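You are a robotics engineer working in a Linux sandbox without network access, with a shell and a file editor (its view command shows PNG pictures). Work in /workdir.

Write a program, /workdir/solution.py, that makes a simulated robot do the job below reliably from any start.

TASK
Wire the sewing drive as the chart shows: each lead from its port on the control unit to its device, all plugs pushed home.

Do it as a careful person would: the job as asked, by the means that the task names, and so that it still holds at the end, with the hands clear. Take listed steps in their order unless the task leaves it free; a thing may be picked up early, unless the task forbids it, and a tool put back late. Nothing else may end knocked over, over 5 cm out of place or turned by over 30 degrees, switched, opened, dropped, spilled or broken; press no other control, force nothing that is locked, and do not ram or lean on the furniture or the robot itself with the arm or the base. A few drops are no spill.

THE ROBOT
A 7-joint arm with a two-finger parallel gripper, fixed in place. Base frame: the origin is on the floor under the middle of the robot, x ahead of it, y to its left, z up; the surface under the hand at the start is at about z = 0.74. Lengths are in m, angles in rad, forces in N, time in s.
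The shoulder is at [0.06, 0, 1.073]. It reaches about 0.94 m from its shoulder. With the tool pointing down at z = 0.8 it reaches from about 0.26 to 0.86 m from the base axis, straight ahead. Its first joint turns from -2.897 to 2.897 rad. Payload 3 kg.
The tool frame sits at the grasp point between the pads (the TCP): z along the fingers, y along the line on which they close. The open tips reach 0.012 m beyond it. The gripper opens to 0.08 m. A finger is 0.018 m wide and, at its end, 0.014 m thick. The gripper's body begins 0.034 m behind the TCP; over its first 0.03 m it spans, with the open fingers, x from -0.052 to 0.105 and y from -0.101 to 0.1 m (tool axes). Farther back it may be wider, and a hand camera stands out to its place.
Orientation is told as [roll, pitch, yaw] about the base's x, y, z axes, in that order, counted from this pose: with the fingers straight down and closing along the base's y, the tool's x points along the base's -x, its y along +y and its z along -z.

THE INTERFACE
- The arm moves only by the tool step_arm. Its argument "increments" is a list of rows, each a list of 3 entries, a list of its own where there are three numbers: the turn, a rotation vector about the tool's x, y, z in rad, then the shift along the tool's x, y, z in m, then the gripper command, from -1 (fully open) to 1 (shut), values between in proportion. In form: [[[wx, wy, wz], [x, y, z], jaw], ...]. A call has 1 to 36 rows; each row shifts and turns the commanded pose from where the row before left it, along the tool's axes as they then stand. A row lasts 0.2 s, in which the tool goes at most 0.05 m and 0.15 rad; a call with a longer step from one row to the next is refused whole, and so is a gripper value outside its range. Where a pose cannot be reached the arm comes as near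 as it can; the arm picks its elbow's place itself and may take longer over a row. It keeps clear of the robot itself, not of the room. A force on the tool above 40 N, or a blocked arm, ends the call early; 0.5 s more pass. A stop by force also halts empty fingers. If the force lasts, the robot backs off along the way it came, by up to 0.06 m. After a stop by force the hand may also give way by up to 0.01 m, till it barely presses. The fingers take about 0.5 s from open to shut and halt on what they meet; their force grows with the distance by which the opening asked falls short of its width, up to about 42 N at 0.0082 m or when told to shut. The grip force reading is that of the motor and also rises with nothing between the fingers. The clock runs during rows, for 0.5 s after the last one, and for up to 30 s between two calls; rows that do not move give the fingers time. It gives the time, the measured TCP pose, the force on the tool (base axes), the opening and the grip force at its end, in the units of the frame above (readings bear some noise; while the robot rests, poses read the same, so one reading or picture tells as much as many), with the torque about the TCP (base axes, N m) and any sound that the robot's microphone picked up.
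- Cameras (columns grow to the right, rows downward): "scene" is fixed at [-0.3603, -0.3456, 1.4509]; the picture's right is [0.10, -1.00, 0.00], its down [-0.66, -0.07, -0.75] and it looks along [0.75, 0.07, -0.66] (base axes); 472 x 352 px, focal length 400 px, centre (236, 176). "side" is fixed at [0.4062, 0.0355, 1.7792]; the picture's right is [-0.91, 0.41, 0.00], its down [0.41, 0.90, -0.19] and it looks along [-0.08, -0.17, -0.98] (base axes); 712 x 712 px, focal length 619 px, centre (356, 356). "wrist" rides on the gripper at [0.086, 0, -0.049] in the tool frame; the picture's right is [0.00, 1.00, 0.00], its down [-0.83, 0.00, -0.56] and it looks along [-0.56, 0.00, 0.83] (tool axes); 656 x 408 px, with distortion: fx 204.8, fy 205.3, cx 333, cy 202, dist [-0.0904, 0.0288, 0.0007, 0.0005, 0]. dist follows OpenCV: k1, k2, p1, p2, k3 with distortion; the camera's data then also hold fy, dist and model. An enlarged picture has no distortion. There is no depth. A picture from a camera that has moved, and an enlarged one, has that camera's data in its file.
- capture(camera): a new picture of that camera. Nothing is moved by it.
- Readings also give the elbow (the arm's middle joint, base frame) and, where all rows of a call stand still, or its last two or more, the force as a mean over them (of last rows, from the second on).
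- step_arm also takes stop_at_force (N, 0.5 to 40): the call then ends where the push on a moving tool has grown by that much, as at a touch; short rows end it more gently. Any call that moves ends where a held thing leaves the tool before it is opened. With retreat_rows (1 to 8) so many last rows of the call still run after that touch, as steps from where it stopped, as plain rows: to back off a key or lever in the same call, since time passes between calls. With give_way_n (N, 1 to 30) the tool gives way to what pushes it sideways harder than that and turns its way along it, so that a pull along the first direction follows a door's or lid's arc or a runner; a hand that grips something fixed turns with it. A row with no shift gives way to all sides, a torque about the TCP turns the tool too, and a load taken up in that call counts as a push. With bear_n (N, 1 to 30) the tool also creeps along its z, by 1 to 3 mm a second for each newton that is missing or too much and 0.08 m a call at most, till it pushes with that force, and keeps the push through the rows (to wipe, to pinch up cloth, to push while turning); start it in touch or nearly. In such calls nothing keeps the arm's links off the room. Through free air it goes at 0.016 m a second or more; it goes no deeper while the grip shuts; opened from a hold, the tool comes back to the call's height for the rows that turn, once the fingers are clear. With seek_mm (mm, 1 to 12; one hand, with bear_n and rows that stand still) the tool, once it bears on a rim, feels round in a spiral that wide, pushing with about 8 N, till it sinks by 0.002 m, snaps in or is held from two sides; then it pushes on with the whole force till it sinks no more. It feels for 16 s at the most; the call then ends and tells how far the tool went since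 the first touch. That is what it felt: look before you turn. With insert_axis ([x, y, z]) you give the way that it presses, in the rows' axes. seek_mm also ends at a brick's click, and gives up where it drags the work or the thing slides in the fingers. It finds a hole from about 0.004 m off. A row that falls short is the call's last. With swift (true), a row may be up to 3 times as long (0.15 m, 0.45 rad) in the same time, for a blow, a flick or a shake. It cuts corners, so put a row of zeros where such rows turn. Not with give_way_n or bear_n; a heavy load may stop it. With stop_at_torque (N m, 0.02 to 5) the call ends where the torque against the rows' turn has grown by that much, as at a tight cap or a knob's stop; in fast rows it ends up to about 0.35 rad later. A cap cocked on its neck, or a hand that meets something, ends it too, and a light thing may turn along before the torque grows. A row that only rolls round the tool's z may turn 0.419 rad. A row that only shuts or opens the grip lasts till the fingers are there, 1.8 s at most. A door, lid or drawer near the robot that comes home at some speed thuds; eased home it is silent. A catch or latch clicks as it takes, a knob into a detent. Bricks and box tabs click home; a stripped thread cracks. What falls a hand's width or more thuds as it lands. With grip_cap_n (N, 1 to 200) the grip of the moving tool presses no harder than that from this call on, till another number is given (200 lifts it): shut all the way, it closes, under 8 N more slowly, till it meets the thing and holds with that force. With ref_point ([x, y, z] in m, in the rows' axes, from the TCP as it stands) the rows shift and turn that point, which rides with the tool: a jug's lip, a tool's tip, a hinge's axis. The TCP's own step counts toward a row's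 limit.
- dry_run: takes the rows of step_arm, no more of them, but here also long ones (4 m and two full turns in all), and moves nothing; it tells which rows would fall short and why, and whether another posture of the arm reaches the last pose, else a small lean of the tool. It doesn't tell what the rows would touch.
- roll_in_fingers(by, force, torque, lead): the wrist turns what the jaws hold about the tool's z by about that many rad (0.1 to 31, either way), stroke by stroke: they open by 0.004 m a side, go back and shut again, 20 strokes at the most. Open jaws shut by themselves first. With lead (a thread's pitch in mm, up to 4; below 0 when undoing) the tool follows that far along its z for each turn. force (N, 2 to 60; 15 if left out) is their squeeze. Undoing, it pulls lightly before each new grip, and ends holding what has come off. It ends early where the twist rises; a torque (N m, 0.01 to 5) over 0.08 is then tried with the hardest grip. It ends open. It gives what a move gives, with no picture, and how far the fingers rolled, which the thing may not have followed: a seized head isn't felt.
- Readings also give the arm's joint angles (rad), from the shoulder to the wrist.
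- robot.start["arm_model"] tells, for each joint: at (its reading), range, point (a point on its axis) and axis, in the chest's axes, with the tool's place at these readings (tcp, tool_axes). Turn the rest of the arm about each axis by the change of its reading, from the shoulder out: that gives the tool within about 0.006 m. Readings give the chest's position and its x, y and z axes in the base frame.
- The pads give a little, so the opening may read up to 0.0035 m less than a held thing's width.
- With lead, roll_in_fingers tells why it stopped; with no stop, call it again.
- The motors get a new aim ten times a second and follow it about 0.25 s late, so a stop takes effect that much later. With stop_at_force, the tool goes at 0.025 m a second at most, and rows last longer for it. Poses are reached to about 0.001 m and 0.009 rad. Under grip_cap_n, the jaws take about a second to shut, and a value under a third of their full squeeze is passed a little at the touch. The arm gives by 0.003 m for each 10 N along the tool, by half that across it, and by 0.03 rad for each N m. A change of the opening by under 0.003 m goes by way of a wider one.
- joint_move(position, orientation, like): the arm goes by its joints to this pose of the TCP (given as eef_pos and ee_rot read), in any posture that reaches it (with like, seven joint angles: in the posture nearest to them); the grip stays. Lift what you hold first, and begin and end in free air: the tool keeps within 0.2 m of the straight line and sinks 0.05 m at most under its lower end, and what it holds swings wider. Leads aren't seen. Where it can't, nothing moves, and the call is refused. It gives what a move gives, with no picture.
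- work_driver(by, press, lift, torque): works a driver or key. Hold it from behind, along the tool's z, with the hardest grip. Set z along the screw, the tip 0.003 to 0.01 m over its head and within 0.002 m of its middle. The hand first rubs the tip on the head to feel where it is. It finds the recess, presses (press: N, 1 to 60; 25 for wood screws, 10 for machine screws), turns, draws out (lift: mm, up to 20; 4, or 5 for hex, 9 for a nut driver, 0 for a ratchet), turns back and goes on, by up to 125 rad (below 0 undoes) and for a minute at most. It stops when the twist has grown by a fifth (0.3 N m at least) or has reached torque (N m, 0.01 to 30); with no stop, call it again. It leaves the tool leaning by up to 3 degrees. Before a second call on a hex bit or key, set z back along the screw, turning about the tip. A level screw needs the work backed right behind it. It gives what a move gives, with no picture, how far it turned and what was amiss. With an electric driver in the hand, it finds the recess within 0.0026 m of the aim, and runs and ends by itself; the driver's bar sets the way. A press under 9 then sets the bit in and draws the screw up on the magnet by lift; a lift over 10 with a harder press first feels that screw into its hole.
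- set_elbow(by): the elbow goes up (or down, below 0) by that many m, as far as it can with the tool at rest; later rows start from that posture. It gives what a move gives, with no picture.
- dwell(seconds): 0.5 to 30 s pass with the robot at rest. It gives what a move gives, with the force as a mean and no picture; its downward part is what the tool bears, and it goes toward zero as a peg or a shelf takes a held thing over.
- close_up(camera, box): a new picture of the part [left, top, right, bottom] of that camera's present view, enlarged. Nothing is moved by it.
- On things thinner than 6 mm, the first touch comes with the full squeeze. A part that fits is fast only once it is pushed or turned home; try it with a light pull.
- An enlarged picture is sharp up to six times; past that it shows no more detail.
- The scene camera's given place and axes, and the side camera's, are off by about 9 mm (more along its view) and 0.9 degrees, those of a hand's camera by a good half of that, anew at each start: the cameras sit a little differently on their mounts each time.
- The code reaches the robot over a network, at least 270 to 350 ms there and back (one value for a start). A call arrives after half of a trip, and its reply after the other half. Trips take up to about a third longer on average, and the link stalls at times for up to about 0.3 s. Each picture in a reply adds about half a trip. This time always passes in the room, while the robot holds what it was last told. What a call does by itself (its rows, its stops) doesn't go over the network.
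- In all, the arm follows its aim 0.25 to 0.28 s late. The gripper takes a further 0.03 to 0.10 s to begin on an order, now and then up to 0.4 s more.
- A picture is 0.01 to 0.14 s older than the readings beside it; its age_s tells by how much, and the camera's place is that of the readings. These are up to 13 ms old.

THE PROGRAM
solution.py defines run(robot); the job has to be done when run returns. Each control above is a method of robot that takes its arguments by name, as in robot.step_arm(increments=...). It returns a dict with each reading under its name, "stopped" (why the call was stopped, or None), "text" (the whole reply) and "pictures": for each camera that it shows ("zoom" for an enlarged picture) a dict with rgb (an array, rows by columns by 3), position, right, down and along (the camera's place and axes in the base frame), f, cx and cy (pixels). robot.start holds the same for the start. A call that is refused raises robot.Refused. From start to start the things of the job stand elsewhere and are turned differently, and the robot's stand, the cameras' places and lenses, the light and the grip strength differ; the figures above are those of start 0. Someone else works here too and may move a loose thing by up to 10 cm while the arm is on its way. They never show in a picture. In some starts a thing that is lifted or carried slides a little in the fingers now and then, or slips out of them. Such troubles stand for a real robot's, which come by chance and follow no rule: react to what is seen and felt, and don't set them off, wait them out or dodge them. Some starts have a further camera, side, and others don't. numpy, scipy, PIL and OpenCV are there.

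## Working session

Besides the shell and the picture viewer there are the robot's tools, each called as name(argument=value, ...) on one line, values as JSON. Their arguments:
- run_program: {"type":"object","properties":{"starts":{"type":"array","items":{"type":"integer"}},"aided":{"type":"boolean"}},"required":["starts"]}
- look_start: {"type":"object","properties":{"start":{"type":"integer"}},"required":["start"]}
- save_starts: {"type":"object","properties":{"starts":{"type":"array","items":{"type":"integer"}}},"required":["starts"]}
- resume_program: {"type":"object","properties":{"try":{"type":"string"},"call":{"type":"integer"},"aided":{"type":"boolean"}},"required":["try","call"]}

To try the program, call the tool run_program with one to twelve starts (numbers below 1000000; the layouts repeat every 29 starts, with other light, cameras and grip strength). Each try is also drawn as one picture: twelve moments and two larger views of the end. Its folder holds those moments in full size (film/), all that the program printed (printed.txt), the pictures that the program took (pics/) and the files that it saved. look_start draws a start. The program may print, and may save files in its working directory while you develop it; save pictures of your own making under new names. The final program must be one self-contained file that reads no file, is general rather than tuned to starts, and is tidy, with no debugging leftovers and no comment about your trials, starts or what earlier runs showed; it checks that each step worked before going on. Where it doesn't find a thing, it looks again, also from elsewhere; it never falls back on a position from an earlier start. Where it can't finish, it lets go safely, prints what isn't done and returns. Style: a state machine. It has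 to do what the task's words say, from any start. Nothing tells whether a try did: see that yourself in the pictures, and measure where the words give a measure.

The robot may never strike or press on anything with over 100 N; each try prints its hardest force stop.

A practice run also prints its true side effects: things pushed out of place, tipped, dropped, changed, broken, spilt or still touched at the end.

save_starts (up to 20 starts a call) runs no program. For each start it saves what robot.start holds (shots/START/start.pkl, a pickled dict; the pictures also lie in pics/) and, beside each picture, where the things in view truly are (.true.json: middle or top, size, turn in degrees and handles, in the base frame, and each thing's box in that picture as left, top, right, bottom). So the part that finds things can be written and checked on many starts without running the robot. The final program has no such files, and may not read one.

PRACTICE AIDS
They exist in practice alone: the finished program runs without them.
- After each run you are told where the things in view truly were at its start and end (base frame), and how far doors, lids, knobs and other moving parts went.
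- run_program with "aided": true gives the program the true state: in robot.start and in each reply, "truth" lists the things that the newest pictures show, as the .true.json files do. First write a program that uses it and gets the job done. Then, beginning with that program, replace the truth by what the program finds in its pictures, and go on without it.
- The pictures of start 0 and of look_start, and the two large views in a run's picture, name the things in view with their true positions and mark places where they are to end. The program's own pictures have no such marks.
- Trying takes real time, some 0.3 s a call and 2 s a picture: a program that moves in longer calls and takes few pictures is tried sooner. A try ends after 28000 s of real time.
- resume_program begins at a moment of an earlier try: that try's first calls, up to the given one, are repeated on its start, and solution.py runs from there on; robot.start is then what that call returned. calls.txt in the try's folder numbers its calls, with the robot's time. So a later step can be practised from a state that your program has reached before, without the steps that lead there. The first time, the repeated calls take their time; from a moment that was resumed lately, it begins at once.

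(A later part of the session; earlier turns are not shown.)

```bash
cd /workdir; cat src/c_sockets.py src/d_plugs.py
```

```text
# ---------------------------------------------------------------- seeing the sockets

class Socket:
    """The middle of a socket's plate and the heading along which a plug goes in."""

    def __init__(self, p, yaw):
        self.p, self.yaw = np.array(p, float), float(yaw)

    def on_face(self, across, up):
        left = heading(self.yaw + np.pi / 2)
        return self.p + np.asarray(across)[..., None] * left + np.asarray(up)[..., None] * UP

    def corners(self, scale=1.0):
        signs = np.array([[-1, -1], [1, -1], [1, 1], [-1, 1]])
        return self.on_face(*(signs * PLATE_HALF * scale).T)


def find_plates(view, z):
    """Places, at height z, of light four-sided plates with a dark hole in the middle."""
    grey = cv2.GaussianBlur(view.rgb.astype(np.float32).mean(2), (0, 0), 0.6)
    places = []
    for level in np.geomspace(20, 245, 30):
        contours, tree = cv2.findContours((grey > level).astype(np.uint8), cv2.RETR_CCOMP,
                                          cv2.CHAIN_APPROX_NONE)
        for hole, links in zip(contours, [] if tree is None else tree[0]):
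            if links[3] < 0:
                continue
            rim = contours[links[3]]
            outer, inner = cv2.moments(rim), cv2.moments(hole)
            area = outer["m00"]
            if area < 50 or not 0.03 < inner["m00"] / area < 0.45:
                continue
            middle = np.array([outer["m10"], outer["m01"]]) / area
            hole_middle = np.array([inner["m10"], inner["m01"]]) / inner["m00"]
            if (norm(middle - hole_middle) > 0.09 * np.sqrt(area)
                    or area < 0.88 * cv2.contourArea(cv2.convexHull(rim))):
                continue
            place = view.on_level(middle, z)
            ray = view.rays(middle)
            depth = (place - view.p) @ view.axes[:, 2]
            size = np.sqrt(area / norm(ray[:2])) * depth / view.f
            if 0.0145 < size < 0.026 and all(norm(place - other) > 0.01 for other in places):
                places.append(place)
    return places


def find_ports(plates):
    """The control unit's ports among plates: four in a line, evenly spaced."""
    plates = np.reshape(plates, (-1, 3))
    for left, right in itertools.permutations(plates, 2):
        yaw = bearing(left - right) - np.pi / 2
        ports = np.linspace(left, right, len(PORTS))
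        if (abs(norm(left - right) / (3 * PORT_PITCH) - 1) < 0.18 and heading(yaw) @ left > 0
                and norm(plates[:, None] - ports).min(0).max() < 0.005):
            return {name: Socket(p, yaw) for name, p in zip(PORTS, ports)}
    return None


def measure_plate(view, socket, reach):
    """Pixels of a plate's corners, sought within reach of where they are expected, or None."""
    cell = 1e-4
    half = (PLATE_HALF / cell).round().astype(int)
    margin = 15
    extent = half + margin + int(reach / cell)
    across, up = np.meshgrid(*(np.arange(-e, e + 1) * cell for e in extent))
    grey = view.rgb.astype(np.float32).mean(2)
    patch = np.log(sample(grey, view.project(socket.on_face(across, up))) + 10)
    pattern = np.zeros(2 * (half[::-1] + margin) + 1, np.float32)
    pattern[margin:-margin, margin:-margin] = 1
    x, y = half + margin
    pattern[y - 35:y + 36, x - 40:x + 41] = 0
    _, match, _, corner = cv2.minMaxLoc(cv2.matchTemplate(patch, pattern, cv2.TM_CCOEFF_NORMED))
    if match < 0.5:
        return None
    middle = np.array(corner) + half + margin
    patch = cv2.GaussianBlur(np.exp(patch), (0, 0), 2)
    lines = {}
    for axis, side in itertools.product((0, 1), (-1, 1)):
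        slope = -side * np.gradient(patch, axis=1 - axis)
        slope = slope if axis == 0 else slope.T
        places = middle[1 - axis] + np.arange(-half[1 - axis] + 25, half[1 - axis] - 24, 5)
        first = middle[axis] + side * half[axis] - margin
        edge = np.array([first + peak(slope[k, first:first + 2 * margin + 1]) for k in places])
        line = np.polyfit(places, edge, 1)
        if np.std(edge - np.polyval(line, places)) > 1.2:
            return None
        lines[axis, side] = line
    found = []
    for sx, sy in ((-1, -1), (1, -1), (1, 1), (-1, 1)):
        (a, b), (c, d) = lines[0, sx], lines[1, sy]
        x = (a * d + b) / (1 - a * c)
        found.append([x, c * x + d])
    pixels = view.project(socket.on_face(*((np.array(found) - extent) * cell).T))
    return pixels if view.shows(pixels, 2).all() else None


def adjust(sightings, sockets, correction, scale=1.0):
    """Fit the camera's correction and the sockets to (view, socket name, corner pixels) triples.

    With a scale of 0 the pixels stand for the plates' middles.
    Returns the correction, the sockets and each sighting's misfit in pixels."""
    devices = [name for name in sockets if name not in PORTS]
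    unit = np.mean([sockets[name].p for name in PORTS], axis=0)
    guess = np.r_[correction, unit, sockets["A"].yaw,
                  np.ravel([np.r_[sockets[name].p[:2], sockets[name].yaw] for name in devices])]
    spread = np.r_[[0.01] * 3, [0.02] * 3, [0.03, 0.03, 0.03, 0.2], [0.03, 0.03, 0.2] * len(devices)]

    def unpack(x):
        control = Socket(x[6:9], x[9])
        found = {name: Socket(control.on_face((1.5 - k) * PORT_PITCH, 0.0), x[9])
                 for k, name in enumerate(PORTS)}
        for name, (px, py, yaw) in zip(devices, x[10:].reshape(-1, 3)):
            found[name] = Socket([px, py, x[8]], yaw)
        return found

    def misfit(x):
        corners = {name: socket.corners(scale) for name, socket in unpack(x).items()}
        for view in {view for view, _, _ in sightings}:
            view.correct(x[:6])
        errors = [(view.project(corners[name]) - pixels).ravel() for view, name, pixels in sightings]
        return np.concatenate(errors + [0.3 * (x - guess) / spread])

    x = least_squares(misfit, guess, x_scale=spread, loss="soft_l1", f_scale=0.7).x
    errors = misfit(x)[:8 * len(sightings)].reshape(-1, 8)
    return x[:6], unpack(x), np.sqrt(np.mean(errors ** 2, axis=1))


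def guess_direction(picture):
    """Bearing of the green and blue things that a fixed camera shows within the arm's reach."""
    view = View(picture)
    logs = np.log(cv2.GaussianBlur(view.rgb, (0, 0), 0.8).astype(np.float32) + 8)
    r, g, b = np.moveaxis(logs - np.median(logs - logs.mean(2, keepdims=True), axis=(0, 1)), 2, 0)
    rows, columns = np.nonzero((g - np.maximum(r, b) > 0.25) | ((b - r > 0.7) & (b - g > 0.3)))
    places = view.on_level(np.c_[columns, rows], NOMINAL_TABLE_Z)
    places = places[norm(places[:, :2]) < 0.7]
    return bearing(np.median(places, axis=0)) if len(places) > 10 else 0.0


# ---------------------------------------------------------------- seeing the plugs

class Bench:
    """Frame on the bench top, under the middle of the ports: (ahead, left, up)."""

    def __init__(self, sockets):
        self.yaw = bearing(sockets[ROW[0]].p - sockets[ROW[-1]].p) - np.pi / 2
        self.axes = attitude(self.yaw)
        self.origin = np.mean([sockets[name].p for name in PORTS], axis=0) - SOCKET_HEIGHT * UP
        self.z = self.origin[2]
        self.colour = None

    def world(self, ahead, left, up=0.0):
        return self.origin + np.stack(np.broadcast_arrays(ahead, left, up), axis=-1) @ self.axes.T

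    def local(self, points):
        return (points - self.origin) @ self.axes

    def learn_colour(self, views):
        """The bench top's colour, from pixels that are neither burnt out nor on a lead."""
        points = self.world(*np.meshgrid(np.linspace(-0.2, -0.01, 60), np.linspace(-0.3, 0.4, 200)))
        colours = np.vstack([sample(view.rgb, view.project(points))[view.shows(view.project(points))] for view in views])
        plain = (colours.max(1) < 245) & (colours.min(1) > 0.65 * colours.max(1))
        self.colour = np.median(colours[plain] if plain.sum() > 50 else colours, axis=0)


class Plug:
    """The middle of a plug's body and its axes (towards the tip, left, up)."""

    def __init__(self, colour, p, axes):
        self.colour, self.p, self.axes = colour, np.array(p, float), axes

    @property
    def yaw(self):
        return bearing(self.axes[:, 0])

    def world(self, points):
        return self.p + np.asarray(points) @ self.axes.T

    def box(self, margin=0.0):
        return self.world(np.array(list(itertools.product((-1, 1), repeat=3))) * (PLUG_HALF + margin))

    def footprint(self):
        """Points along both sides of the body and at the ends of the cone and the tip."""
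        length, width, _ = PLUG_HALF
        return self.world([(along, across, 0) for along in np.linspace(-length, length, 5) for across in (-width, width)]
                          + [(-length - CONE_LENGTH, 0, 0), (length + TIP_LENGTH[self.colour], 0, 0)])

    def moved(self, change):
        return Plug(self.colour, self.world(change[:3]), self.axes @ turn(change[3:]))


def paint_labels(view, bench):
    """For each pixel 1 + the index of the lead's colour that it shows, or 0."""
    rgb = cv2.GaussianBlur(view.rgb.astype(np.float32), (0, 0), 0.7)
    logs = np.log((rgb + 4) / (bench.colour + 4))
    chroma = logs[..., [0, 2]] - logs[..., [1]]
    labels = np.zeros(rgb.shape[:2], np.uint8)
    for index, colour in enumerate(COLOURS, 1):
        x, y = np.array(CHROMA[colour]) / np.sum(np.square(CHROMA[colour]))
        along, across = chroma @ [x, y], chroma @ [-y, x]
        needed, slack = (np.interp(rgb.max(2), (195, 230, 252), values) for values in (PALEST[colour], (0.04, 0.04, 0.14)))
        labels[(along > needed) & (np.abs(across) < 0.45 * along + slack)] = index
    return labels


def outline(plug, eye):
    """Points on the outline of a plug's rounded body as seen from eye, with their normals (plug frame)."""
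    eye = (eye - plug.p) @ plug.axes
    core = PLUG_HALF - PLUG_ROUNDING
    points, normals = [], []
    for axis in range(3):
        others = [k for k in range(3) if k != axis]
        for signs in itertools.product((-1, 1), repeat=2):
            offset = eye[others] - core[others] * signs
            opening = np.arccos(min(1.0, PLUG_ROUNDING / norm(offset)))
            for angle in (bearing(offset) - opening, bearing(offset) + opening):
                normal = np.zeros(3)
                normal[others] = heading(angle)[:2]
                if np.any(normal[others] * signs < 0):
                    continue
                for along in np.linspace(-core[axis], core[axis], int(core[axis] / 0.0005)):
                    point = PLUG_ROUNDING * normal
                    point[others] += core[others] * signs
                    point[axis] = along
                    points.append(point)
                    normals.append(normal)
    return np.array(points), np.array(normals)


def fit_plug(view, bench, guess, spread, reach, usable=None):
    """Fit a plug's outline to the picture.

    spread is how far (m, rad, plug frame) the plug may be from the guess, reach how far (m) edges
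    are sought, and usable picks the outline points to trust. Returns the plug and the share of
    the outline that was met."""
    labels = paint_labels(view, bench)
    own = (labels == COLOURS.index(guess.colour) + 1).astype(np.float32)
    tint = np.exp([CHROMA[guess.colour][0], 0.0, CHROMA[guess.colour][1]])
    strength = (view.rgb / bench.colour @ (tint - tint.mean())).astype(np.float32)
    strength = cv2.GaussianBlur(strength, (0, 0), 0.7)
    change, plug, met = np.zeros(6), guess, 0.0
    for shrink in (1.0, 1.0, 0.5, 0.3, 0.2):
        points, normals = outline(plug, view.p)
        if usable is not None:
            keep = usable(plug.world(points))
            points, normals = points[keep], normals[keep]
        if len(points) < 8:
            return guess, 0.0
        scale = view.f / max((plug.p - view.p) @ view.axes[:, 2], 0.02)
        pixels = view.project(plug.world(points))
        outward = normals @ plug.axes.T @ view.axes[:, :2]
        outward /= norm(outward)[:, None]
        span = max(2, int(0.001 * scale)) * 2
        count = int(max(reach * shrink * scale, 2.5) * 2) + span
        steps = np.arange(-count, count + 1) / 2
        lines = pixels[:, None] + steps[:, None] * outward[:, None]
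        total = np.cumsum(sample(own, lines), axis=1)
        drop = (2 * total[:, span:-span] - total[:, :-2 * span] - total[:, 2 * span:]) / span
        best = np.argmax(drop - 0.2 * np.abs(steps[span:-span]) / steps[-1], axis=1)
        seen = (drop[np.arange(len(best)), best] > 0.6) & view.shows(pixels, 2)
        if seen.sum() < 8:
            return guess, 0.0
        slope = -np.gradient(sample(strength, lines), axis=1)
        offsets = np.array([steps[k] + peak(row[k:k + 2 * span + 1]) / 2 for row, k in zip(slope, best)])
        edges = pixels + offsets[:, None] * outward
        noise = np.hypot(0.6, 0.0001 * scale)

        def misfit(x):
            gaps = view.project(guess.moved(x).world(points[seen])) - edges[seen]
            return np.sum(gaps * outward[seen], axis=1)

        tolerance = max(noise, 0.3 * reach * shrink ** 2 * scale)
        change = least_squares(
            lambda x: np.r_[np.arcsinh(misfit(x) / tolerance) * tolerance / noise / 3, x / spread],
            change, x_scale=spread, max_nfev=15).x
        plug = guess.moved(change)
        met = np.sum(np.abs(misfit(change)) < 2.5 * noise) / len(points)
    return plug, met
```

```bash
cd /workdir; cat src/e_leads.py src/f_plans.py
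```

```text
# ---------------------------------------------------------------- seeing the leads

CELL = 0.001
SURVEYED = np.array([[-0.34, -0.40], [0.03, 0.50]])     # near right and far left corner on the bench


class Overhead(View):
    """Views from one place joined into a plan of the bench: rows go ahead, columns to the left."""

    def __init__(self, views, bench, seated):
        self.p, eye = views[0].p, bench.local(views[0].p)
        self.axes = bench.axes @ [[0, 1, 0], [1, 0, 0], [0, 0, -1]]
        self.f = (eye[2] - CABLE_RADIUS) / CELL
        self.centre = ((eye[:2] - SURVEYED[0]) / CELL)[::-1]
        ahead, left = np.meshgrid(*(np.arange(*span, CELL) for span in SURVEYED.T), indexing="ij")
        self.rgb = np.full(ahead.shape + (3,), bench.colour, np.uint8)
        for view in views:
            pixels = view.project(bench.world(ahead, left, CABLE_RADIUS))
            self.rgb[view.shows(pixels)] = sample(view.rgb, pixels)[view.shows(pixels)]
        self.labels = paint_labels(self, bench)
        for index in range(1, len(COLOURS) + 1):
            parts, _ = ndimage.label(self.labels == index)
            self.labels[(parts > 0) & (np.bincount(parts.ravel())[parts] < 25)] = 0
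        for plug in seated:
            self.cover(self.labels, plug.box(0.006), len(COLOURS) + 1)
        self.clusters, _ = ndimage.label(cv2.dilate((self.labels > 0).astype(np.uint8), np.ones((7, 7))))

    def mask(self, colour):
        return self.labels == COLOURS.index(colour) + 1

    def cover(self, image, points, value):
        cv2.fillConvexPoly(image, cv2.convexHull(self.project(points).astype(np.int32)), value)

    def mark(self, image, point, value):
        cv2.circle(image, self.project(point).astype(int).tolist(), 4, value, -1)


def plug_pattern(yaw, slant, radius):
    """Weights for a plug seen from above at a slant: + on the body and its cone, - around them."""
    axes = attitude(yaw)[:2, :2]

    def drawn(points, shifts=(0,)):
        points = np.concatenate([np.array(points) @ axes.T / CELL + shift for shift in shifts]) + radius
        image = np.zeros((2 * radius + 1,) * 2, np.uint8)
        return cv2.fillConvexPoly(image, cv2.convexHull((points[:, ::-1] * 16).astype(np.int32)), 1, shift=4)

    length, width = PLUG_HALF[:2] - 0.0004
    rear = -length - CONE_LENGTH
    body = drawn(list(itertools.product((-length, length), (-width, width))), (slant * 0.8, -slant * 0.8))
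    tail = (drawn([(-length, -0.004), (-length, 0.004), (rear, 0.002), (rear, -0.002)])
            | drawn(list(itertools.product((rear, rear - 0.008), (-0.001, 0.001))))) & (1 - body)
    around = cv2.dilate(body, np.ones((11, 11))) & (1 - cv2.dilate(body | tail, np.ones((3, 3))))
    return (0.45 * body / body.sum() + 0.2 * tail / max(tail.sum(), 40)
            - 0.35 * around / around.sum()).astype(np.float32)


def find_plugs(plan, bench, colour, mass):
    """Up to two plugs of one colour that lie on the bench, first the one whose cable leaves farther left."""
    radius, slack = 42, 8
    evidence = np.pad(plan.mask(colour).astype(np.float32) - (plan.labels == 0), radius + slack)
    size, mass, found = 2 * (radius + slack) + 1, mass.copy(), []
    for _ in range(5):
        _, amount, _, pixel = cv2.minMaxLoc(mass)
        if amount < 0.55:
            break
        cv2.circle(mass, pixel, 16, 0.0, -1)
        patch = evidence[pixel[1]:pixel[1] + size, pixel[0]:pixel[0] + size]
        slant = (pixel - plan.centre)[::-1] / plan.f * PLUG_HALF[2] / CELL
        trials = []
        for yaw in np.radians(np.arange(0, 360, 8)):
            matches = cv2.matchTemplate(patch, plug_pattern(yaw, slant, radius), cv2.TM_CCORR)
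            _, match, _, shift = cv2.minMaxLoc(matches)
            trials.append((match, yaw, np.add(pixel, shift) - slack))
        match, yaw, pixel = max(trials, key=lambda trial: trial[0])
        found.append((match, Plug(colour, plan.on_level(pixel, bench.z + PLUG_HALF[2]), attitude(bench.yaw + yaw))))
    plugs = []
    for match, plug in sorted(found, key=lambda item: -item[0]):
        if match > 0.6 and len(plugs) < 2 and all(norm(plug.p - other.p) > 0.016 for other in plugs):
            plug, met = fit_plug(plan, bench, plug, LYING, 0.004)
            if met > 0.4:
                plugs.append(plug)
    return sorted(plugs, key=lambda plug: -bench.local(plug.world([-0.04, 0, 0]))[1])


def trace_cable(plan, colour, ends):
    """Cells along a cable, from one end on, and whether they reach the other end.

    ends marks the two ends with 1 and 2, and cells to keep out of with -1. A cable that crosses
    itself is followed from the end that sticks out farthest, since that one lies flat."""
    own = plan.mask(colour)
    others = ((plan.labels > 0) & ~own).astype(np.uint8)
    ease = cv2.GaussianBlur(own.astype(np.float32), (0, 0), 1.5) ** 2 + 0.15 * others + 0.04
    under_tips = cv2.dilate(cv2.erode(others, np.ones((11, 11))), np.ones((37, 37)))
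    passable = ((plan.clusters > 0) | (under_tips > 0)) & (ends >= 0)
    cells, ease, ends, own = np.argwhere(passable), ease[passable], ends[passable], own[passable]
    first, second = cKDTree(cells).query_pairs(2.3, output_type="ndarray").T
    effort = norm(cells[first] - cells[second]) * 2 / (ease[first] + ease[second])
    graph = sparse.csr_matrix((effort, (first, second)), shape=(len(cells),) * 2)

    def way(sources, targets, pick):
        if not sources.any():
            return cells[:0]
        cost, before, _ = dijkstra(graph, False, np.flatnonzero(sources), True, min_only=True)
        targets = np.flatnonzero(targets & np.isfinite(cost))
        steps = [targets[pick(cost[targets])]] if len(targets) else []
        while steps and before[steps[-1]] >= 0:
            steps.append(before[steps[-1]])
        return cells[steps[::-1]]

    line = way(ends == 1, ends == 2, np.argmin)
    if norm(np.diff(line, axis=0)).sum() * CELL > 0.8 * CABLE_LENGTH:
        return line, True
    legs = [way(ends == end, own, np.argmax) for end in (1, 2)]
    return max((leg for leg in legs if len(leg) >= 20), default=cells[:0],
               key=lambda leg: norm(leg[0] - cells[own].mean(0))), False


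class Lead:
    """A lead on the plan. Places are (ahead, left) on the bench.

    line runs along the cable: if it is whole, with the inside of the bend on its right; if a plug is
    seated (the anchor), from there on. offsets tell how far each point of it is past the cable's
    middle, and hidden counts its points under each other lead."""

    def __init__(self, plan, bench, colour, seated):
        self.colour, self.anchor = colour, seated[0] if seated else None
        own = plan.mask(colour)
        mass = cv2.blur(own.astype(np.float32), (17, 17))
        self.plugs = find_plugs(plan, bench, colour, mass)
        self.line, self.offsets, self.hidden = np.zeros((0, 2)), np.zeros(0), collections.Counter()
        cells, self.whole = trace_cable(plan, colour, self._find_ends(plan, bench, mass))
        if len(cells):
            self._follow(plan, cells)
            own &= np.isin(plan.clusters, plan.clusters[tuple(cells.T)])
        height = 0.8 * SOCKET_HEIGHT if len(seated) == 2 else CABLE_RADIUS      # a connected lead hangs free
        shown = plan.on_level(np.argwhere(own)[:, ::-1], bench.z + height)
        self.places = bench.local(np.vstack([shown] + [plug.footprint() for plug in self.plugs]))[:, :2]

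    def _find_ends(self, plan, bench, mass):
        """Set the places of the loose ends (plugs, or else the thickest lumps) and mark where the cable ends."""
        marks = np.zeros(mass.shape, np.int16)
        lumps, _ = ndimage.label(mass > 0.55)
        largest = 1 + np.argsort(-np.bincount(lumps.ravel())[1:])[:2]
        self.ends = np.reshape(ndimage.center_of_mass(mass, lumps, largest), (-1, 2)) * CELL + SURVEYED[0]
        if self.anchor is not None:
            plan.mark(marks, self.anchor.world([-PLUG_HALF[0], 0, 0]), 1)
        elif len(self.plugs) == 2:
            self.ends = bench.local([plug.p for plug in self.plugs])[:, :2]
            for plug in self.plugs:
                plan.cover(marks, plug.box(0.004), -1)
            for number, plug in enumerate(self.plugs, 1):
                plan.mark(marks, plug.world([-PLUG_HALF[0] - CONE_LENGTH, 0, 0]), number)
        else:
            for number, lump in enumerate(largest, 1):
                marks[lumps == lump] = number
        return marks

    def _follow(self, plan, cells):
        self.hidden.update(COLOURS[label - 1] for label in plan.labels[tuple(cells.T)] if 0 < label <= len(COLOURS))
        line = ndimage.gaussian_filter1d(cells * CELL + SURVEYED[0], 2, axis=0, mode="nearest")
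        lengths = np.r_[0, np.cumsum(norm(np.diff(line, axis=0)))]
        marks = np.arange(0, lengths[-1], 0.002)
        self.line = np.column_stack([np.interp(marks, lengths, values) for values in line.T])
        self.offsets = marks - (lengths[-1] if self.whole else CABLE_LENGTH) / 2
        ahead, left = (self.line - self.line.mean(0)).T
        if self.whole and np.sum(ahead[:-1] * left[1:] - ahead[1:] * left[:-1]) > 0:
            self.line, self.offsets = self.line[::-1], -self.offsets[::-1]

    def parts_seen(self):
        """How many of the lead's three parts, the cable and the plugs, are accounted for."""
        return (len(self.line) > 0) + min(2, len(self.plugs) + (self.anchor is not None))

    def lies_under(self, other):
        return other is not self and self.hidden[other.colour] > other.hidden[self.colour]


def find_cable(view, bench, lead, p, yaw):
    """The point of a lead's cable next to p, where it heads along yaw; None if the lead has been moved."""
    own = (paint_labels(view, bench) == COLOURS.index(lead.colour) + 1).astype(np.float32)
    plugs = view.project(np.reshape([plug.p for plug in lead.plugs], (1, -1, 3)))
    if view.shows(plugs).sum() == 2 and sample(own, plugs).max() < 0.5:
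        return None
    across, along = np.meshgrid(np.linspace(-0.009, 0.009, 37), np.linspace(-0.008, 0.008, 17))
    seen = sample(own, view.project(p + np.stack([along, across, 0 * along + CABLE_RADIUS], -1) @ attitude(yaw).T))
    if np.mean(seen.sum(1) > 4) < 0.8:
        return None
    return p + np.sum(seen * across) / seen.sum() * heading(yaw + np.pi / 2)


# A strip across the fingertips, in the tool frame.
FINGER_STRIP = np.stack(np.broadcast_arrays(0.0, np.linspace(-0.1, 0.1, 401), np.linspace(-0.005, 0.015, 11)[:, None]), -1)


def hangs_on_hand(view, bench, colour):
    """Whether a cable crosses the strip at the fingertips, as thick as it looks from so near."""
    own = (paint_labels(view, bench) == COLOURS.index(colour) + 1).astype(np.float32)
    p, axes = view.tool_pose()
    widths = 0.2 * sample(own, view.project(p + FINGER_STRIP @ axes.T)).mean(1)
    return np.mean((widths > 1.3 * CABLE_RADIUS) & (widths < 8 * CABLE_RADIUS)) > 0.7


# ---------------------------------------------------------------- choosing grips and places

# Room that the hand keeps out of, on the bench: front, right end, left end, top.
KEEP_OUT = np.array([[0.0, -0.31, 0.31, 0.072],     # the control unit and the devices
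                     [0.03, 0.13, 0.22, 0.095],     # the motor
                     [0.036, -0.23, -0.15, 0.145],  # the lamp's neck
                     [-0.16, -1.0, -0.36, 0.03],    # the work beside the drive
                     [0.0, -1.0, -0.36, 0.062],
                     [-1.0, 0.49, 1.0, 1.0]])       # beyond the bench's left end
BENCH_FRONT = -0.25

# Points on the fingers, the gripper's body and the camera, in the tool frame.
HAND = np.array([(x, y, z) for xs, half, z in (((-0.009, 0.009), 0.03, 0.012), ((-0.02, 0.02), 0.1, -0.034),
                                               ((-0.032, 0.032), 0.104, -0.06), ((-0.054,), 0.02, -0.059),
                                               ((0.096, 0.118), 0.015, -0.042))
                 for x in xs for y in np.linspace(-half, half, 9)])

PINCH_HEIGHT = 0.0134
GRIP_HEIGHT = 0.017
GRIP_PITCH = 0.1

# Leads are laid side by side, their bends on one line, in the order of their devices.
BEND_LINE = -0.215
LAID_HALF_WIDTH = 0.06
BEND_RADIUS = 0.055
SLOTS = dict(zip(sorted(CHART, key=lambda colour: ROW.index(CHART[colour][1])), (0.255, 0.08, -0.105, -0.25)))
SPOTS = tuple(SLOTS.values()) + (0.4, 0.33, 0.17, 0.0, -0.05, -0.18)

# The way down to the bend line, which keeps the cable taut once the plugs touch the bench:
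# distance ahead of the line, height, and the share of the lead that still hangs.
LAYING = ((0.18, 0.26, 1), (0.175, 0.2, 1), (0.12, 0.172, 0.85), (0.07, 0.14, 0.55),
          (0.027, 0.085, 0.2), (0.01, 0.05, 0.1), (0.0, 0.025, 0))

Handle = collections.namedtuple("Handle", "place yaw offset")
Grip = collections.namedtuple("Grip", "p axes opening")
Crowd = collections.namedtuple("Crowd", "cables plugs")


def hand_is_clear(bench, p, axes, margin=0.003):
    ahead, left, up = bench.local(p + HAND @ axes.T).T[..., None]
    front, right_end, left_end, top = (KEEP_OUT + margin * np.array([-1, -1, 1, 1])).T
    return not np.any((ahead > front) & (left > right_end) & (left < left_end) & (up < top))


def crowding(places, middle, yaw, half_size):
    """How many of the places lie in a rectangle."""
    return int(np.all(np.abs((places - middle) @ attitude(yaw)[:2, :2]) < half_size, axis=1).sum())


def overhang(handle):
    """How far a handle lies beyond the bench's front edge, and whether the open fingers do so too."""
    beyond = max(0.0, BENCH_FRONT - handle.place[0])
    return beyond, beyond > 0.004 + np.abs(heading(handle.yaw)[:2]) @ [0.009, 0.023]


def choose_handle(bench, lead, crowd, missed, wanted):
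    """Where to pinch a lead's cable: near the wanted offset, in reach, with room for the fingers. May be None."""
    choices, others = [], np.vstack(crowd)
    for k, sense in itertools.product(range(4, len(lead.line) - 4), (1,) if lead.anchor else (1, -1)):
        place, off_wanted = lead.line[k], abs(lead.offsets[k] - wanted)
        handle = Handle(place, bearing(sense * (lead.line[k + 4] - lead.line[k - 4])), sense * lead.offsets[k])
        pose = bench.world(*place, PINCH_HEIGHT), tool_axes(bench.yaw + handle.yaw)
        if (off_wanted < 0.12 and np.all(norm(lead.ends - place) > 0.04)
                and in_reach(*pose) and hand_is_clear(bench, *pose)):
            beyond, fingers_free = overhang(handle)
            cost = (off_wanted + 0.04 * (sense < 0 and lead.whole) + beyond
                    + 0.05 * (beyond > 0.012 and not fingers_free)
                    + 0.02 * np.sqrt(crowding(others, place, handle.yaw, [0.012, 0.025]))
                    + 0.1 * (crowding(others, place, handle.yaw, [0.02, 0.011]) > 0)
                    + 0.08 * sum(norm(place - other) < 0.025 for other in missed))
            choices.append((cost, handle))
    return min(choices, key=lambda choice: choice[0])[1] if choices else None


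def choose_grip(bench, plug, crowd):
    """How to take a lying plug with the hand clear of all else, or None. The jaws straighten a skewed plug."""
    for skew in (0.0, 0.15, -0.15, 0.3, -0.3, 0.45, -0.45, 0.6, -0.6):
        p = plug.world([-0.002 - 0.005 * abs(skew), 0, 0]) * [1, 1, 0] + (bench.z + GRIP_HEIGHT) * UP
        grip = Grip(p, tool_axes(plug.yaw + skew, GRIP_PITCH), 0.026 + 0.027 * abs(skew))
        middle, yaw = bench.local(p)[:2], plug.yaw + skew - bench.yaw
        if (crowding(crowd.cables, middle, yaw, [0.01, grip.opening / 2 + 0.003]) < 5
                and not crowding(crowd.plugs, middle, yaw, [0.012, grip.opening / 2 + 0.017])
                and in_reach(p, grip.axes) and hand_is_clear(bench, p, grip.axes)):
            return grip
    return None


def lifting_path(bench, lead, handle):
    """Tool poses that raise a pinched lead till it hangs over its plugs, without dragging them."""
    towards = np.minimum(lead.ends.mean(0), [-0.04, max(SPOTS)]) - handle.place
    stretch = 1 + abs(handle.offset) / 0.22
    return [eased(bench.world(*(handle.place + share * towards), height * stretch), tool_axes(bench.yaw + handle.yaw))
            for share, height in ((0.1, 0.07), (0.3, 0.14), (0.6, 0.19), (0.8, 0.26))]


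def laying_path(bench, spot, offset):
    """Tool poses that set a hanging lead's plugs down and draw the cable back, so that they lie flat."""
    arc = np.clip(offset / BEND_RADIUS, -np.pi / 2, np.pi / 2)
    rest = np.array([BEND_LINE + BEND_RADIUS * (1 - np.cos(arc) - abs(arc)) + abs(offset),
                     spot + BEND_RADIUS * np.sin(arc)])
    twist = -np.clip(9.3 * offset, -0.9, 0.9)
    ahead, height, hang = np.transpose(LAYING)
    places = rest + np.c_[ahead + 0.4 * hang * abs(offset), -0.7 * hang * offset] @ attitude(-twist)[:2, :2]
    places[:, 1] -= max(0.0, places[:, 1].max() - max(SPOTS))
    points = bench.world(np.minimum(places[:, 0], -0.035), places[:, 1], height + hang * abs(offset))
    poses = [eased(p, tool_axes(bench.yaw + np.pi / 2 + twist)) for p in points]
    return [pose for pose in poses if in_reach(*pose)]


def spreading_path(bench, anchor, handle, swing):
    """Tool poses that lay a half connected lead straight back from its socket, then round by the angle swing."""
    step = 0.002
    yaws = np.pi + swing * np.clip((np.arange(0, CABLE_LENGTH / 2 + handle.offset, step) - 0.13) / 0.12, 0, 1)
    rear = bench.local(anchor.world([-PLUG_HALF[0], 0, 0]))
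    place = rear[:2] + 0.95 * step * np.array([np.cos(yaws).sum(), np.sin(yaws).sum()])
    poses = [turned_towards(bench.world(*place, height), tool_axes(bench.yaw + handle.yaw), bench.yaw + yaws[-1])
             for height in (0.07, 0.045, 0.025)]
    return [pose for pose in poses if in_reach(*pose)]


def stretching_path(bench, grip, side, yaw):
    """Tool poses that lift a lead by one plug, turning it to yaw, and lay it straight along the bench; or None."""
    ahead, left, _ = bench.local(grip.p)
    goal = np.clip(left + side * CABLE_LENGTH, -0.2, 0.33)
    poses = [eased(bench.world(ahead, left, 0.1), tool_axes(bearing(-grip.axes[:, 0])))]
    for short, height in ((0.31, 0.39), (0.3, 0.33), (0.19, 0.28), (0.09, 0.19), (0.02, 0.07), (0.0, 0.025)):
        poses.append(turned_towards(bench.world(-0.14, goal - side * short, height), poses[-1][1], yaw))
    return poses if all(in_reach(*pose) and hand_is_clear(bench, *pose) for pose in poses) else None


def plan_carries(leads, ready, movable, taken, care):
    """The cheapest series of (lead, spot) that leaves each lead ready in its slot.

    A carry costs more, by the weight care, if the lead lies under another or is laid over one or
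    over a taken span."""
    spans = [(lead.places[:, 1].min(), lead.places[:, 1].max()) for lead in leads]
    unmoved = np.inf

    def left_to_do(layout):
        return sum(spot != SLOTS[lead.colour] and not (spot == unmoved and lead in ready)
                   for lead, spot in zip(leads, layout))

    def span(k, spot):
        return spans[k] if spot == unmoved else (spot - LAID_HALF_WIDTH, spot + LAID_HALF_WIDTH)

    def overlap(first, second):
        return min(first[1], second[1]) - max(first[0], second[0])

    def price(layout, k, goal):
        others = {leads[j]: span(j, spot) for j, spot in enumerate(layout) if j != k}
        covers = sum(layout[k] == unmoved and leads[k].lies_under(lead) and overlap(spans[k], other) > -0.015
                     for lead, other in others.items())
        overlaps = sum(max(0.0, overlap(span(k, goal), other)) for other in [*others.values(), *taken])
        return 1 + care * (4 * covers + 60 * overlaps)

    queue, seen = [(0, 0.0, (unmoved,) * len(leads), ())], set()
    while queue:
        _, cost, layout, carries = heapq.heappop(queue)
        if not left_to_do(layout):
            return [(leads[k], spot) for k, spot in carries]
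        if layout not in seen:
            seen.add(layout)
            for k, goal in itertools.product(range(len(leads)), SPOTS):
                after = layout[:k] + (goal,) + layout[k + 1:]
                if leads[k] in movable and after not in seen:
                    total = cost + price(layout, k, goal)
                    heapq.heappush(queue, (total + left_to_do(after), total, after, carries + ((k, goal),)))
    return []
```

```bash
cd /workdir; sed -n 1,270p src/g_job.py
```

```text
# ---------------------------------------------------------------- the state machine

MAX_STEPS = 300
MAX_TROUBLES = 20
CAREFUL_CARRIES = 14


class State(enum.Enum):
    FIND_PORTS = enum.auto()
    CALIBRATE = enum.auto()
    FIND_DEVICES = enum.auto()
    SURVEY = enum.auto()
    CHOOSE = enum.auto()
    PINCH_CABLE = enum.auto()
    CARRY_LEAD = enum.auto()
    SPREAD_LEAD = enum.auto()
    STRETCH_LEAD = enum.auto()
    RELEASE_LEAD = enum.auto()
    GRASP_PLUG = enum.auto()
    ALIGN_PLUG = enum.auto()
    ENTER_SOCKET = enum.auto()
    PUSH_HOME = enum.auto()
    CHECK_PLUG = enum.auto()
    REGRIP_PLUG = enum.auto()
    INSPECT = enum.auto()
    RECOVER = enum.auto()
    DONE = enum.auto()


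class Job:
    """Each state is the method of the same name: it does its step, checks it and names the next state."""

    def __init__(self, robot):
        self.robot, self.arm = robot, Arm(robot)
        self.sockets, self.views, self.bench = {}, [], None
        self.seated = {}            # socket -> the plug that was seen home in it
        self.leads = {}             # colour -> the lead as last surveyed
        self.awkward = set()        # colours of leads whose plugs could not be taken as they lie
        self.missed = []            # places where pinching a cable has failed
        self.lays = collections.Counter()       # how often each lead has been laid out for plugging in
        self.stretches = collections.Counter()  # how often each lead was to be lifted by a plug
        self.carries = 0            # how many carries there have been in all
        self.spreads = 0            # how often the present free plug has been drawn out
        self.lead = self.handle = self.path = None
        self.plug = self.target = self.held = None
        self.unchecked = False      # a plug may have been left in the target socket
        self.troubles = 0

    def run(self):
        state = State.FIND_PORTS
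        for _ in range(MAX_STEPS):
            state = self.step(state)
            if state is State.DONE or self.troubles > MAX_TROUBLES:
                break
        self.finish()

    def step(self, state):
        try:
            return getattr(self, state.name.lower())()
        except (Trouble, self.robot.Refused) as trouble:
            print("%s: %s" % (state.name, trouble))
            self.troubles += 1
            return State.RECOVER

    # ------------------------------------------------------------ finding the sockets

    def find_ports(self):
        arm, z = self.arm, NOMINAL_TABLE_Z + SOCKET_HEIGHT
        towards = guess_direction(self.robot.start["pictures"]["scene"])
        for swing, turned, out in ((0, 0, 0.40), (0, 0, 0.33), (0.3, 0.3, 0.38), (-0.3, -0.3, 0.38),
                                   (0.3, 0.8, 0.33), (-0.3, -0.8, 0.33)):
            yaw = towards + turned
            place = out * heading(towards + swing) + (z + 0.225) * UP
            try:
                arm.take_posture(place, tool_axes(yaw))
            except self.robot.Refused:
                continue
            middle = place * [1, 1, 0] + 0.12 * heading(yaw) + z * UP
            view = arm.look([middle + attitude(yaw) @ [ahead, left, 0]
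                             for ahead in (-0.1, 0.1) for left in (-0.22, 0.22)])
            self.sockets = find_ports(find_plates(view, z))
            if self.sockets:
                return State.CALIBRATE
        raise Trouble("the control unit was not found")

    def control_unit(self):
        return Socket(np.mean([self.sockets[name].p for name in PORTS], axis=0), self.sockets["A"].yaw)

    def visit(self, target, points, azimuth, elevation, distance, pitch, roll):
        """A picture of the points with the camera at this direction and distance from the target."""
        yaw = self.sockets["A"].yaw + azimuth
        self.arm.aim_camera(target - distance * attitude(yaw, -elevation)[:, 0], tool_axes(yaw, pitch, roll))
        return self.arm.look(points)

    def refine(self):
        """Fit the camera and the sockets to all views. Returns how often each socket was seen well."""
        sightings = [(view, name, measure_plate(view, self.sockets[name], 0.003))
                     for view, names in self.views for name in names]
        sightings = [sighting for sighting in sightings if sighting[2] is not None]
        if len(sightings) < 8:
            return collections.Counter()
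        self.arm.correction, self.sockets, errors = adjust(sightings, self.sockets, self.arm.correction)
        return collections.Counter(name for (_, name, _), error in zip(sightings, errors) if error < 1.5)

    def calibrate(self):
        """See the ports from several sides, which also tells how the camera sits on the hand."""
        self.views = []
        target = self.control_unit().p
        corners = [self.sockets[name].corners(2.6) for name in PORTS]
        for stand in ((0.45, 0.85, 0.175, 0.1, 0.3), (0.2, 0.97, 0.16, -0.15, -0.25), (0, 0.75, 0.17, 0.15, 0),
                      (-0.45, 0.85, 0.175, 0.1, -0.3), (-0.2, 0.97, 0.16, -0.15, 0.25)):
            self.views.append((self.visit(target, corners, *stand), PORTS))
        middles = [(view, name, view.project(np.tile(plate, (4, 1)))) for view, _ in self.views
                   for plate in find_plates(view, target[2])
                   for name in PORTS if norm(plate - self.sockets[name].p) < 0.45 * PORT_PITCH]
        if len(middles) >= 8:
            self.arm.correction, self.sockets, _ = adjust(middles, self.sockets, self.arm.correction, 0.0)
        self.refine()
        if sum(self.refine().values()) < 12:
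            raise Trouble("the ports were not seen clearly")
        return State.FIND_DEVICES

    def find_devices(self):
        """Two devices stand in line on either side of the control unit."""
        unit = self.control_unit()
        frame = attitude(unit.yaw)
        for names, side in ((ROW[:2], 1), (ROW[-2:], -1)):
            span = unit.on_face(side * np.array([0.12, 0.32]), np.array([-0.03, 0.03]))
            for stand in ((0, 0.85, 0.17, 0, 0), (0.2 * side, 0.75, 0.17, 0.1, 0), (0, 0.95, 0.2, -0.1, 0)):
                view = self.visit(span.mean(0), span, *stand)
                plates = (np.reshape(find_plates(view, unit.p[2]), (-1, 3)) - unit.p) @ frame
                plates = plates[(np.abs(plates[:, 0]) < 0.03) & (side * plates[:, 1] > 0.1)]
                if len(plates) != len(names):
                    continue
                for name, plate in zip(names, plates[np.argsort(-plates[:, 1])]):
                    self.sockets[name] = Socket(unit.p + frame @ plate, unit.yaw)
                self.views.append((view, names))
                seen = self.refine()
                if all(seen[name] for name in names):
                    break
            else:
                raise Trouble("the sockets of %s and %s were not found" % names)
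        self.bench = Bench(self.sockets)
        self.arm.rise(0.08)
        return State.SURVEY

    # ------------------------------------------------------------ deciding what comes next

    def survey(self):
        """Look down on the whole bench; if part of a lead is missed, look again from elsewhere."""
        arm, bench = self.arm, self.bench
        (near, right), (far, left) = SURVEYED
        sightings = collections.defaultdict(list)
        for side in (0.05, -0.1, 0.2):
            axes = tool_axes(bench.yaw, -0.35)
            arm.take_posture(bench.world(-0.14, side, 0.42) - axes @ MOUNT_P, axes)
            views = [arm.look([bench.world(ahead, across) for ahead in (near, far) for across in span])
                     for span in ((right, side + 0.02), (side - 0.02, left))]
            if bench.colour is None:
                bench.learn_colour(views)
            plan = Overhead(views, bench, self.seated.values())
            for colour, ends in CHART.items():
                seated = [self.seated[end] for end in ends if end in self.seated]
                sightings[colour].append(Lead(plan, bench, colour, seated))
                self.leads[colour] = max(sightings[colour], key=Lead.parts_seen)
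            if all(lead.parts_seen() == 3 or not self.open_sockets(colour) for colour, lead in self.leads.items()):
                break
        return State.CHOOSE

    def open_sockets(self, colour):
        """The lead's sockets that are still empty, the device first."""
        return [name for name in CHART[colour][::-1] if name not in self.seated]

    def crowd(self, lead, plug=None):
        """Places taken up by the other leads, and by all plugs but the given one."""
        plugs = [other for any_lead in self.leads.values() for other in any_lead.plugs
                 if plug is None or norm(other.p - plug.p) > 0.001]
        footprints = [other.footprint() for other in plugs + list(self.seated.values())]
        return Crowd(np.vstack([other.places for other in self.leads.values() if other is not lead]),
                     self.bench.local(np.reshape(footprints, (-1, 3)))[:, :2])

    def can_take(self, lead, plug, most_turned):
        return (lead.colour not in self.awkward and abs(wrap(plug.yaw - self.bench.yaw)) < most_turned
                and choose_grip(self.bench, plug, self.crowd(lead, plug)) is not None)

    def first_plug(self, lead):
        """The plug with which to begin a loose lead, or None if the lead has to be laid in its slot first.

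        Each carry curls a lead, so less is asked of one that has been laid out before."""
        lays, (port, device) = self.lays[lead.colour], CHART[lead.colour]
        if not len(lead.line) or abs(lead.places[:, 1].mean() - SLOTS[lead.colour]) > 0.045 + 0.01 * lays:
            return None
        plugs = lead.plugs[::1 if ROW.index(device) < ROW.index(port) else -1]
        if lays >= 2:
            return next((plug for plug in plugs if self.can_take(lead, plug, 2.0)), None)
        if lead.whole and len(plugs) == 2 and all(self.can_take(lead, plug, 1.0) for plug in plugs[:2 - lays]):
            return plugs[0]
        return None

    def handle_on(self, lead):
        """Pinch a loose lead in the middle; elsewhere if that has not helped, and a looped one on its flat leg."""
        wanted = (0.0, 0.0, 0.04, -0.04, 0.08)[self.lays[lead.colour] % 5] if lead.whole else -0.08
        return choose_handle(self.bench, lead, self.crowd(lead), self.missed, wanted)

    def choose(self):
        """Finish a lead that is half connected; else sort the loose ones; else begin on the innermost."""
        for colour, lead in self.leads.items():
            if len(self.open_sockets(colour)) == 1:
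                return self.go_on_with(lead)
        if len(self.seated) == len(ROW):
            return State.INSPECT
        loose = [lead for colour, lead in self.leads.items() if self.open_sockets(colour)]
        ready = [lead for lead in loose if self.first_plug(lead)]
        handles = {lead: self.handle_on(lead) for lead in loose}
        for lead in loose:
            if not handles[lead] and lead not in ready and self.plan_stretch(lead):
                return State.GRASP_PLUG
        loose = [lead for lead in loose if handles[lead] or lead in ready]
        if not loose:
            raise Trouble("a lead is out of sight or out of reach")
        taken = [sorted(self.bench.local(self.sockets[name].p)[1] for name in CHART[colour])
                 for colour in COLOURS if not self.open_sockets(colour)]
        carries = plan_carries(loose, ready, [lead for lead in loose if handles[lead]], taken,
                               1.0 if self.carries < CAREFUL_CARRIES else 0.1)
        if carries:
            self.lead, spot = carries[0]
            self.handle = handles[self.lead]
            self.path = laying_path(self.bench, spot, self.handle.offset)
            self.lays[self.lead.colour] += spot == SLOTS[self.lead.colour]
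            return State.PINCH_CABLE
        self.lead = min(ready, key=lambda lead: abs(SLOTS[lead.colour]))
        self.plug, self.target = self.first_plug(self.lead), CHART[self.lead.colour][1]
        return State.GRASP_PLUG

    def plan_stretch(self, lead):
        """Pick a plug by which a lead that cannot be pinched may be lifted into the open. True if there is one."""
        side = 1 if sum(self.bench.local(plug.p)[1] - np.mean(SPOTS) for plug in lead.plugs) < 0 else -1
        choices = []
        for plug, spin in itertools.product(lead.plugs[::side], (0.0, np.pi)):
            plug = plug.moved([0, 0, 0, 0, 0, spin])
            grip = choose_grip(self.bench, plug, self.crowd(lead, plug))
            path = grip and stretching_path(self.bench, grip, side, self.bench.yaw + side * np.pi / 2 + spin)
            if path:
                choices.append((plug, path))
        if choices:
            self.lead, self.target = lead, None
            self.plug, self.path = choices[self.stretches[lead.colour] % len(choices)]
            self.stretches[lead.colour] += 1
        return bool(choices)

    def go_on_with(self, lead):
        """Take the free plug of a half connected lead, or first draw it out to where it can be taken."""
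        bench = self.bench
        self.lead, (self.target,) = lead, self.open_sockets(lead.colour)
        if lead.plugs and self.can_take(lead, lead.plugs[0], 1.7):
            self.plug = lead.plugs[0]
            return State.GRASP_PLUG
        side = np.sign((lead.anchor.p - self.sockets[self.target].p) @ bench.axes[:, 1])
        swing = side * (2.2, 1.9, 2.6)[self.spreads % 3]
        self.spreads += 1
        self.handle = choose_handle(bench, lead, self.crowd(lead), self.missed, 0.125)
        self.path = self.handle and spreading_path(bench, lead.anchor, self.handle, swing)
        if not self.path:
            raise Trouble("the free %s plug cannot be taken" % lead.colour)
        return State.PINCH_CABLE

    # ------------------------------------------------------------ sorting the leads
```

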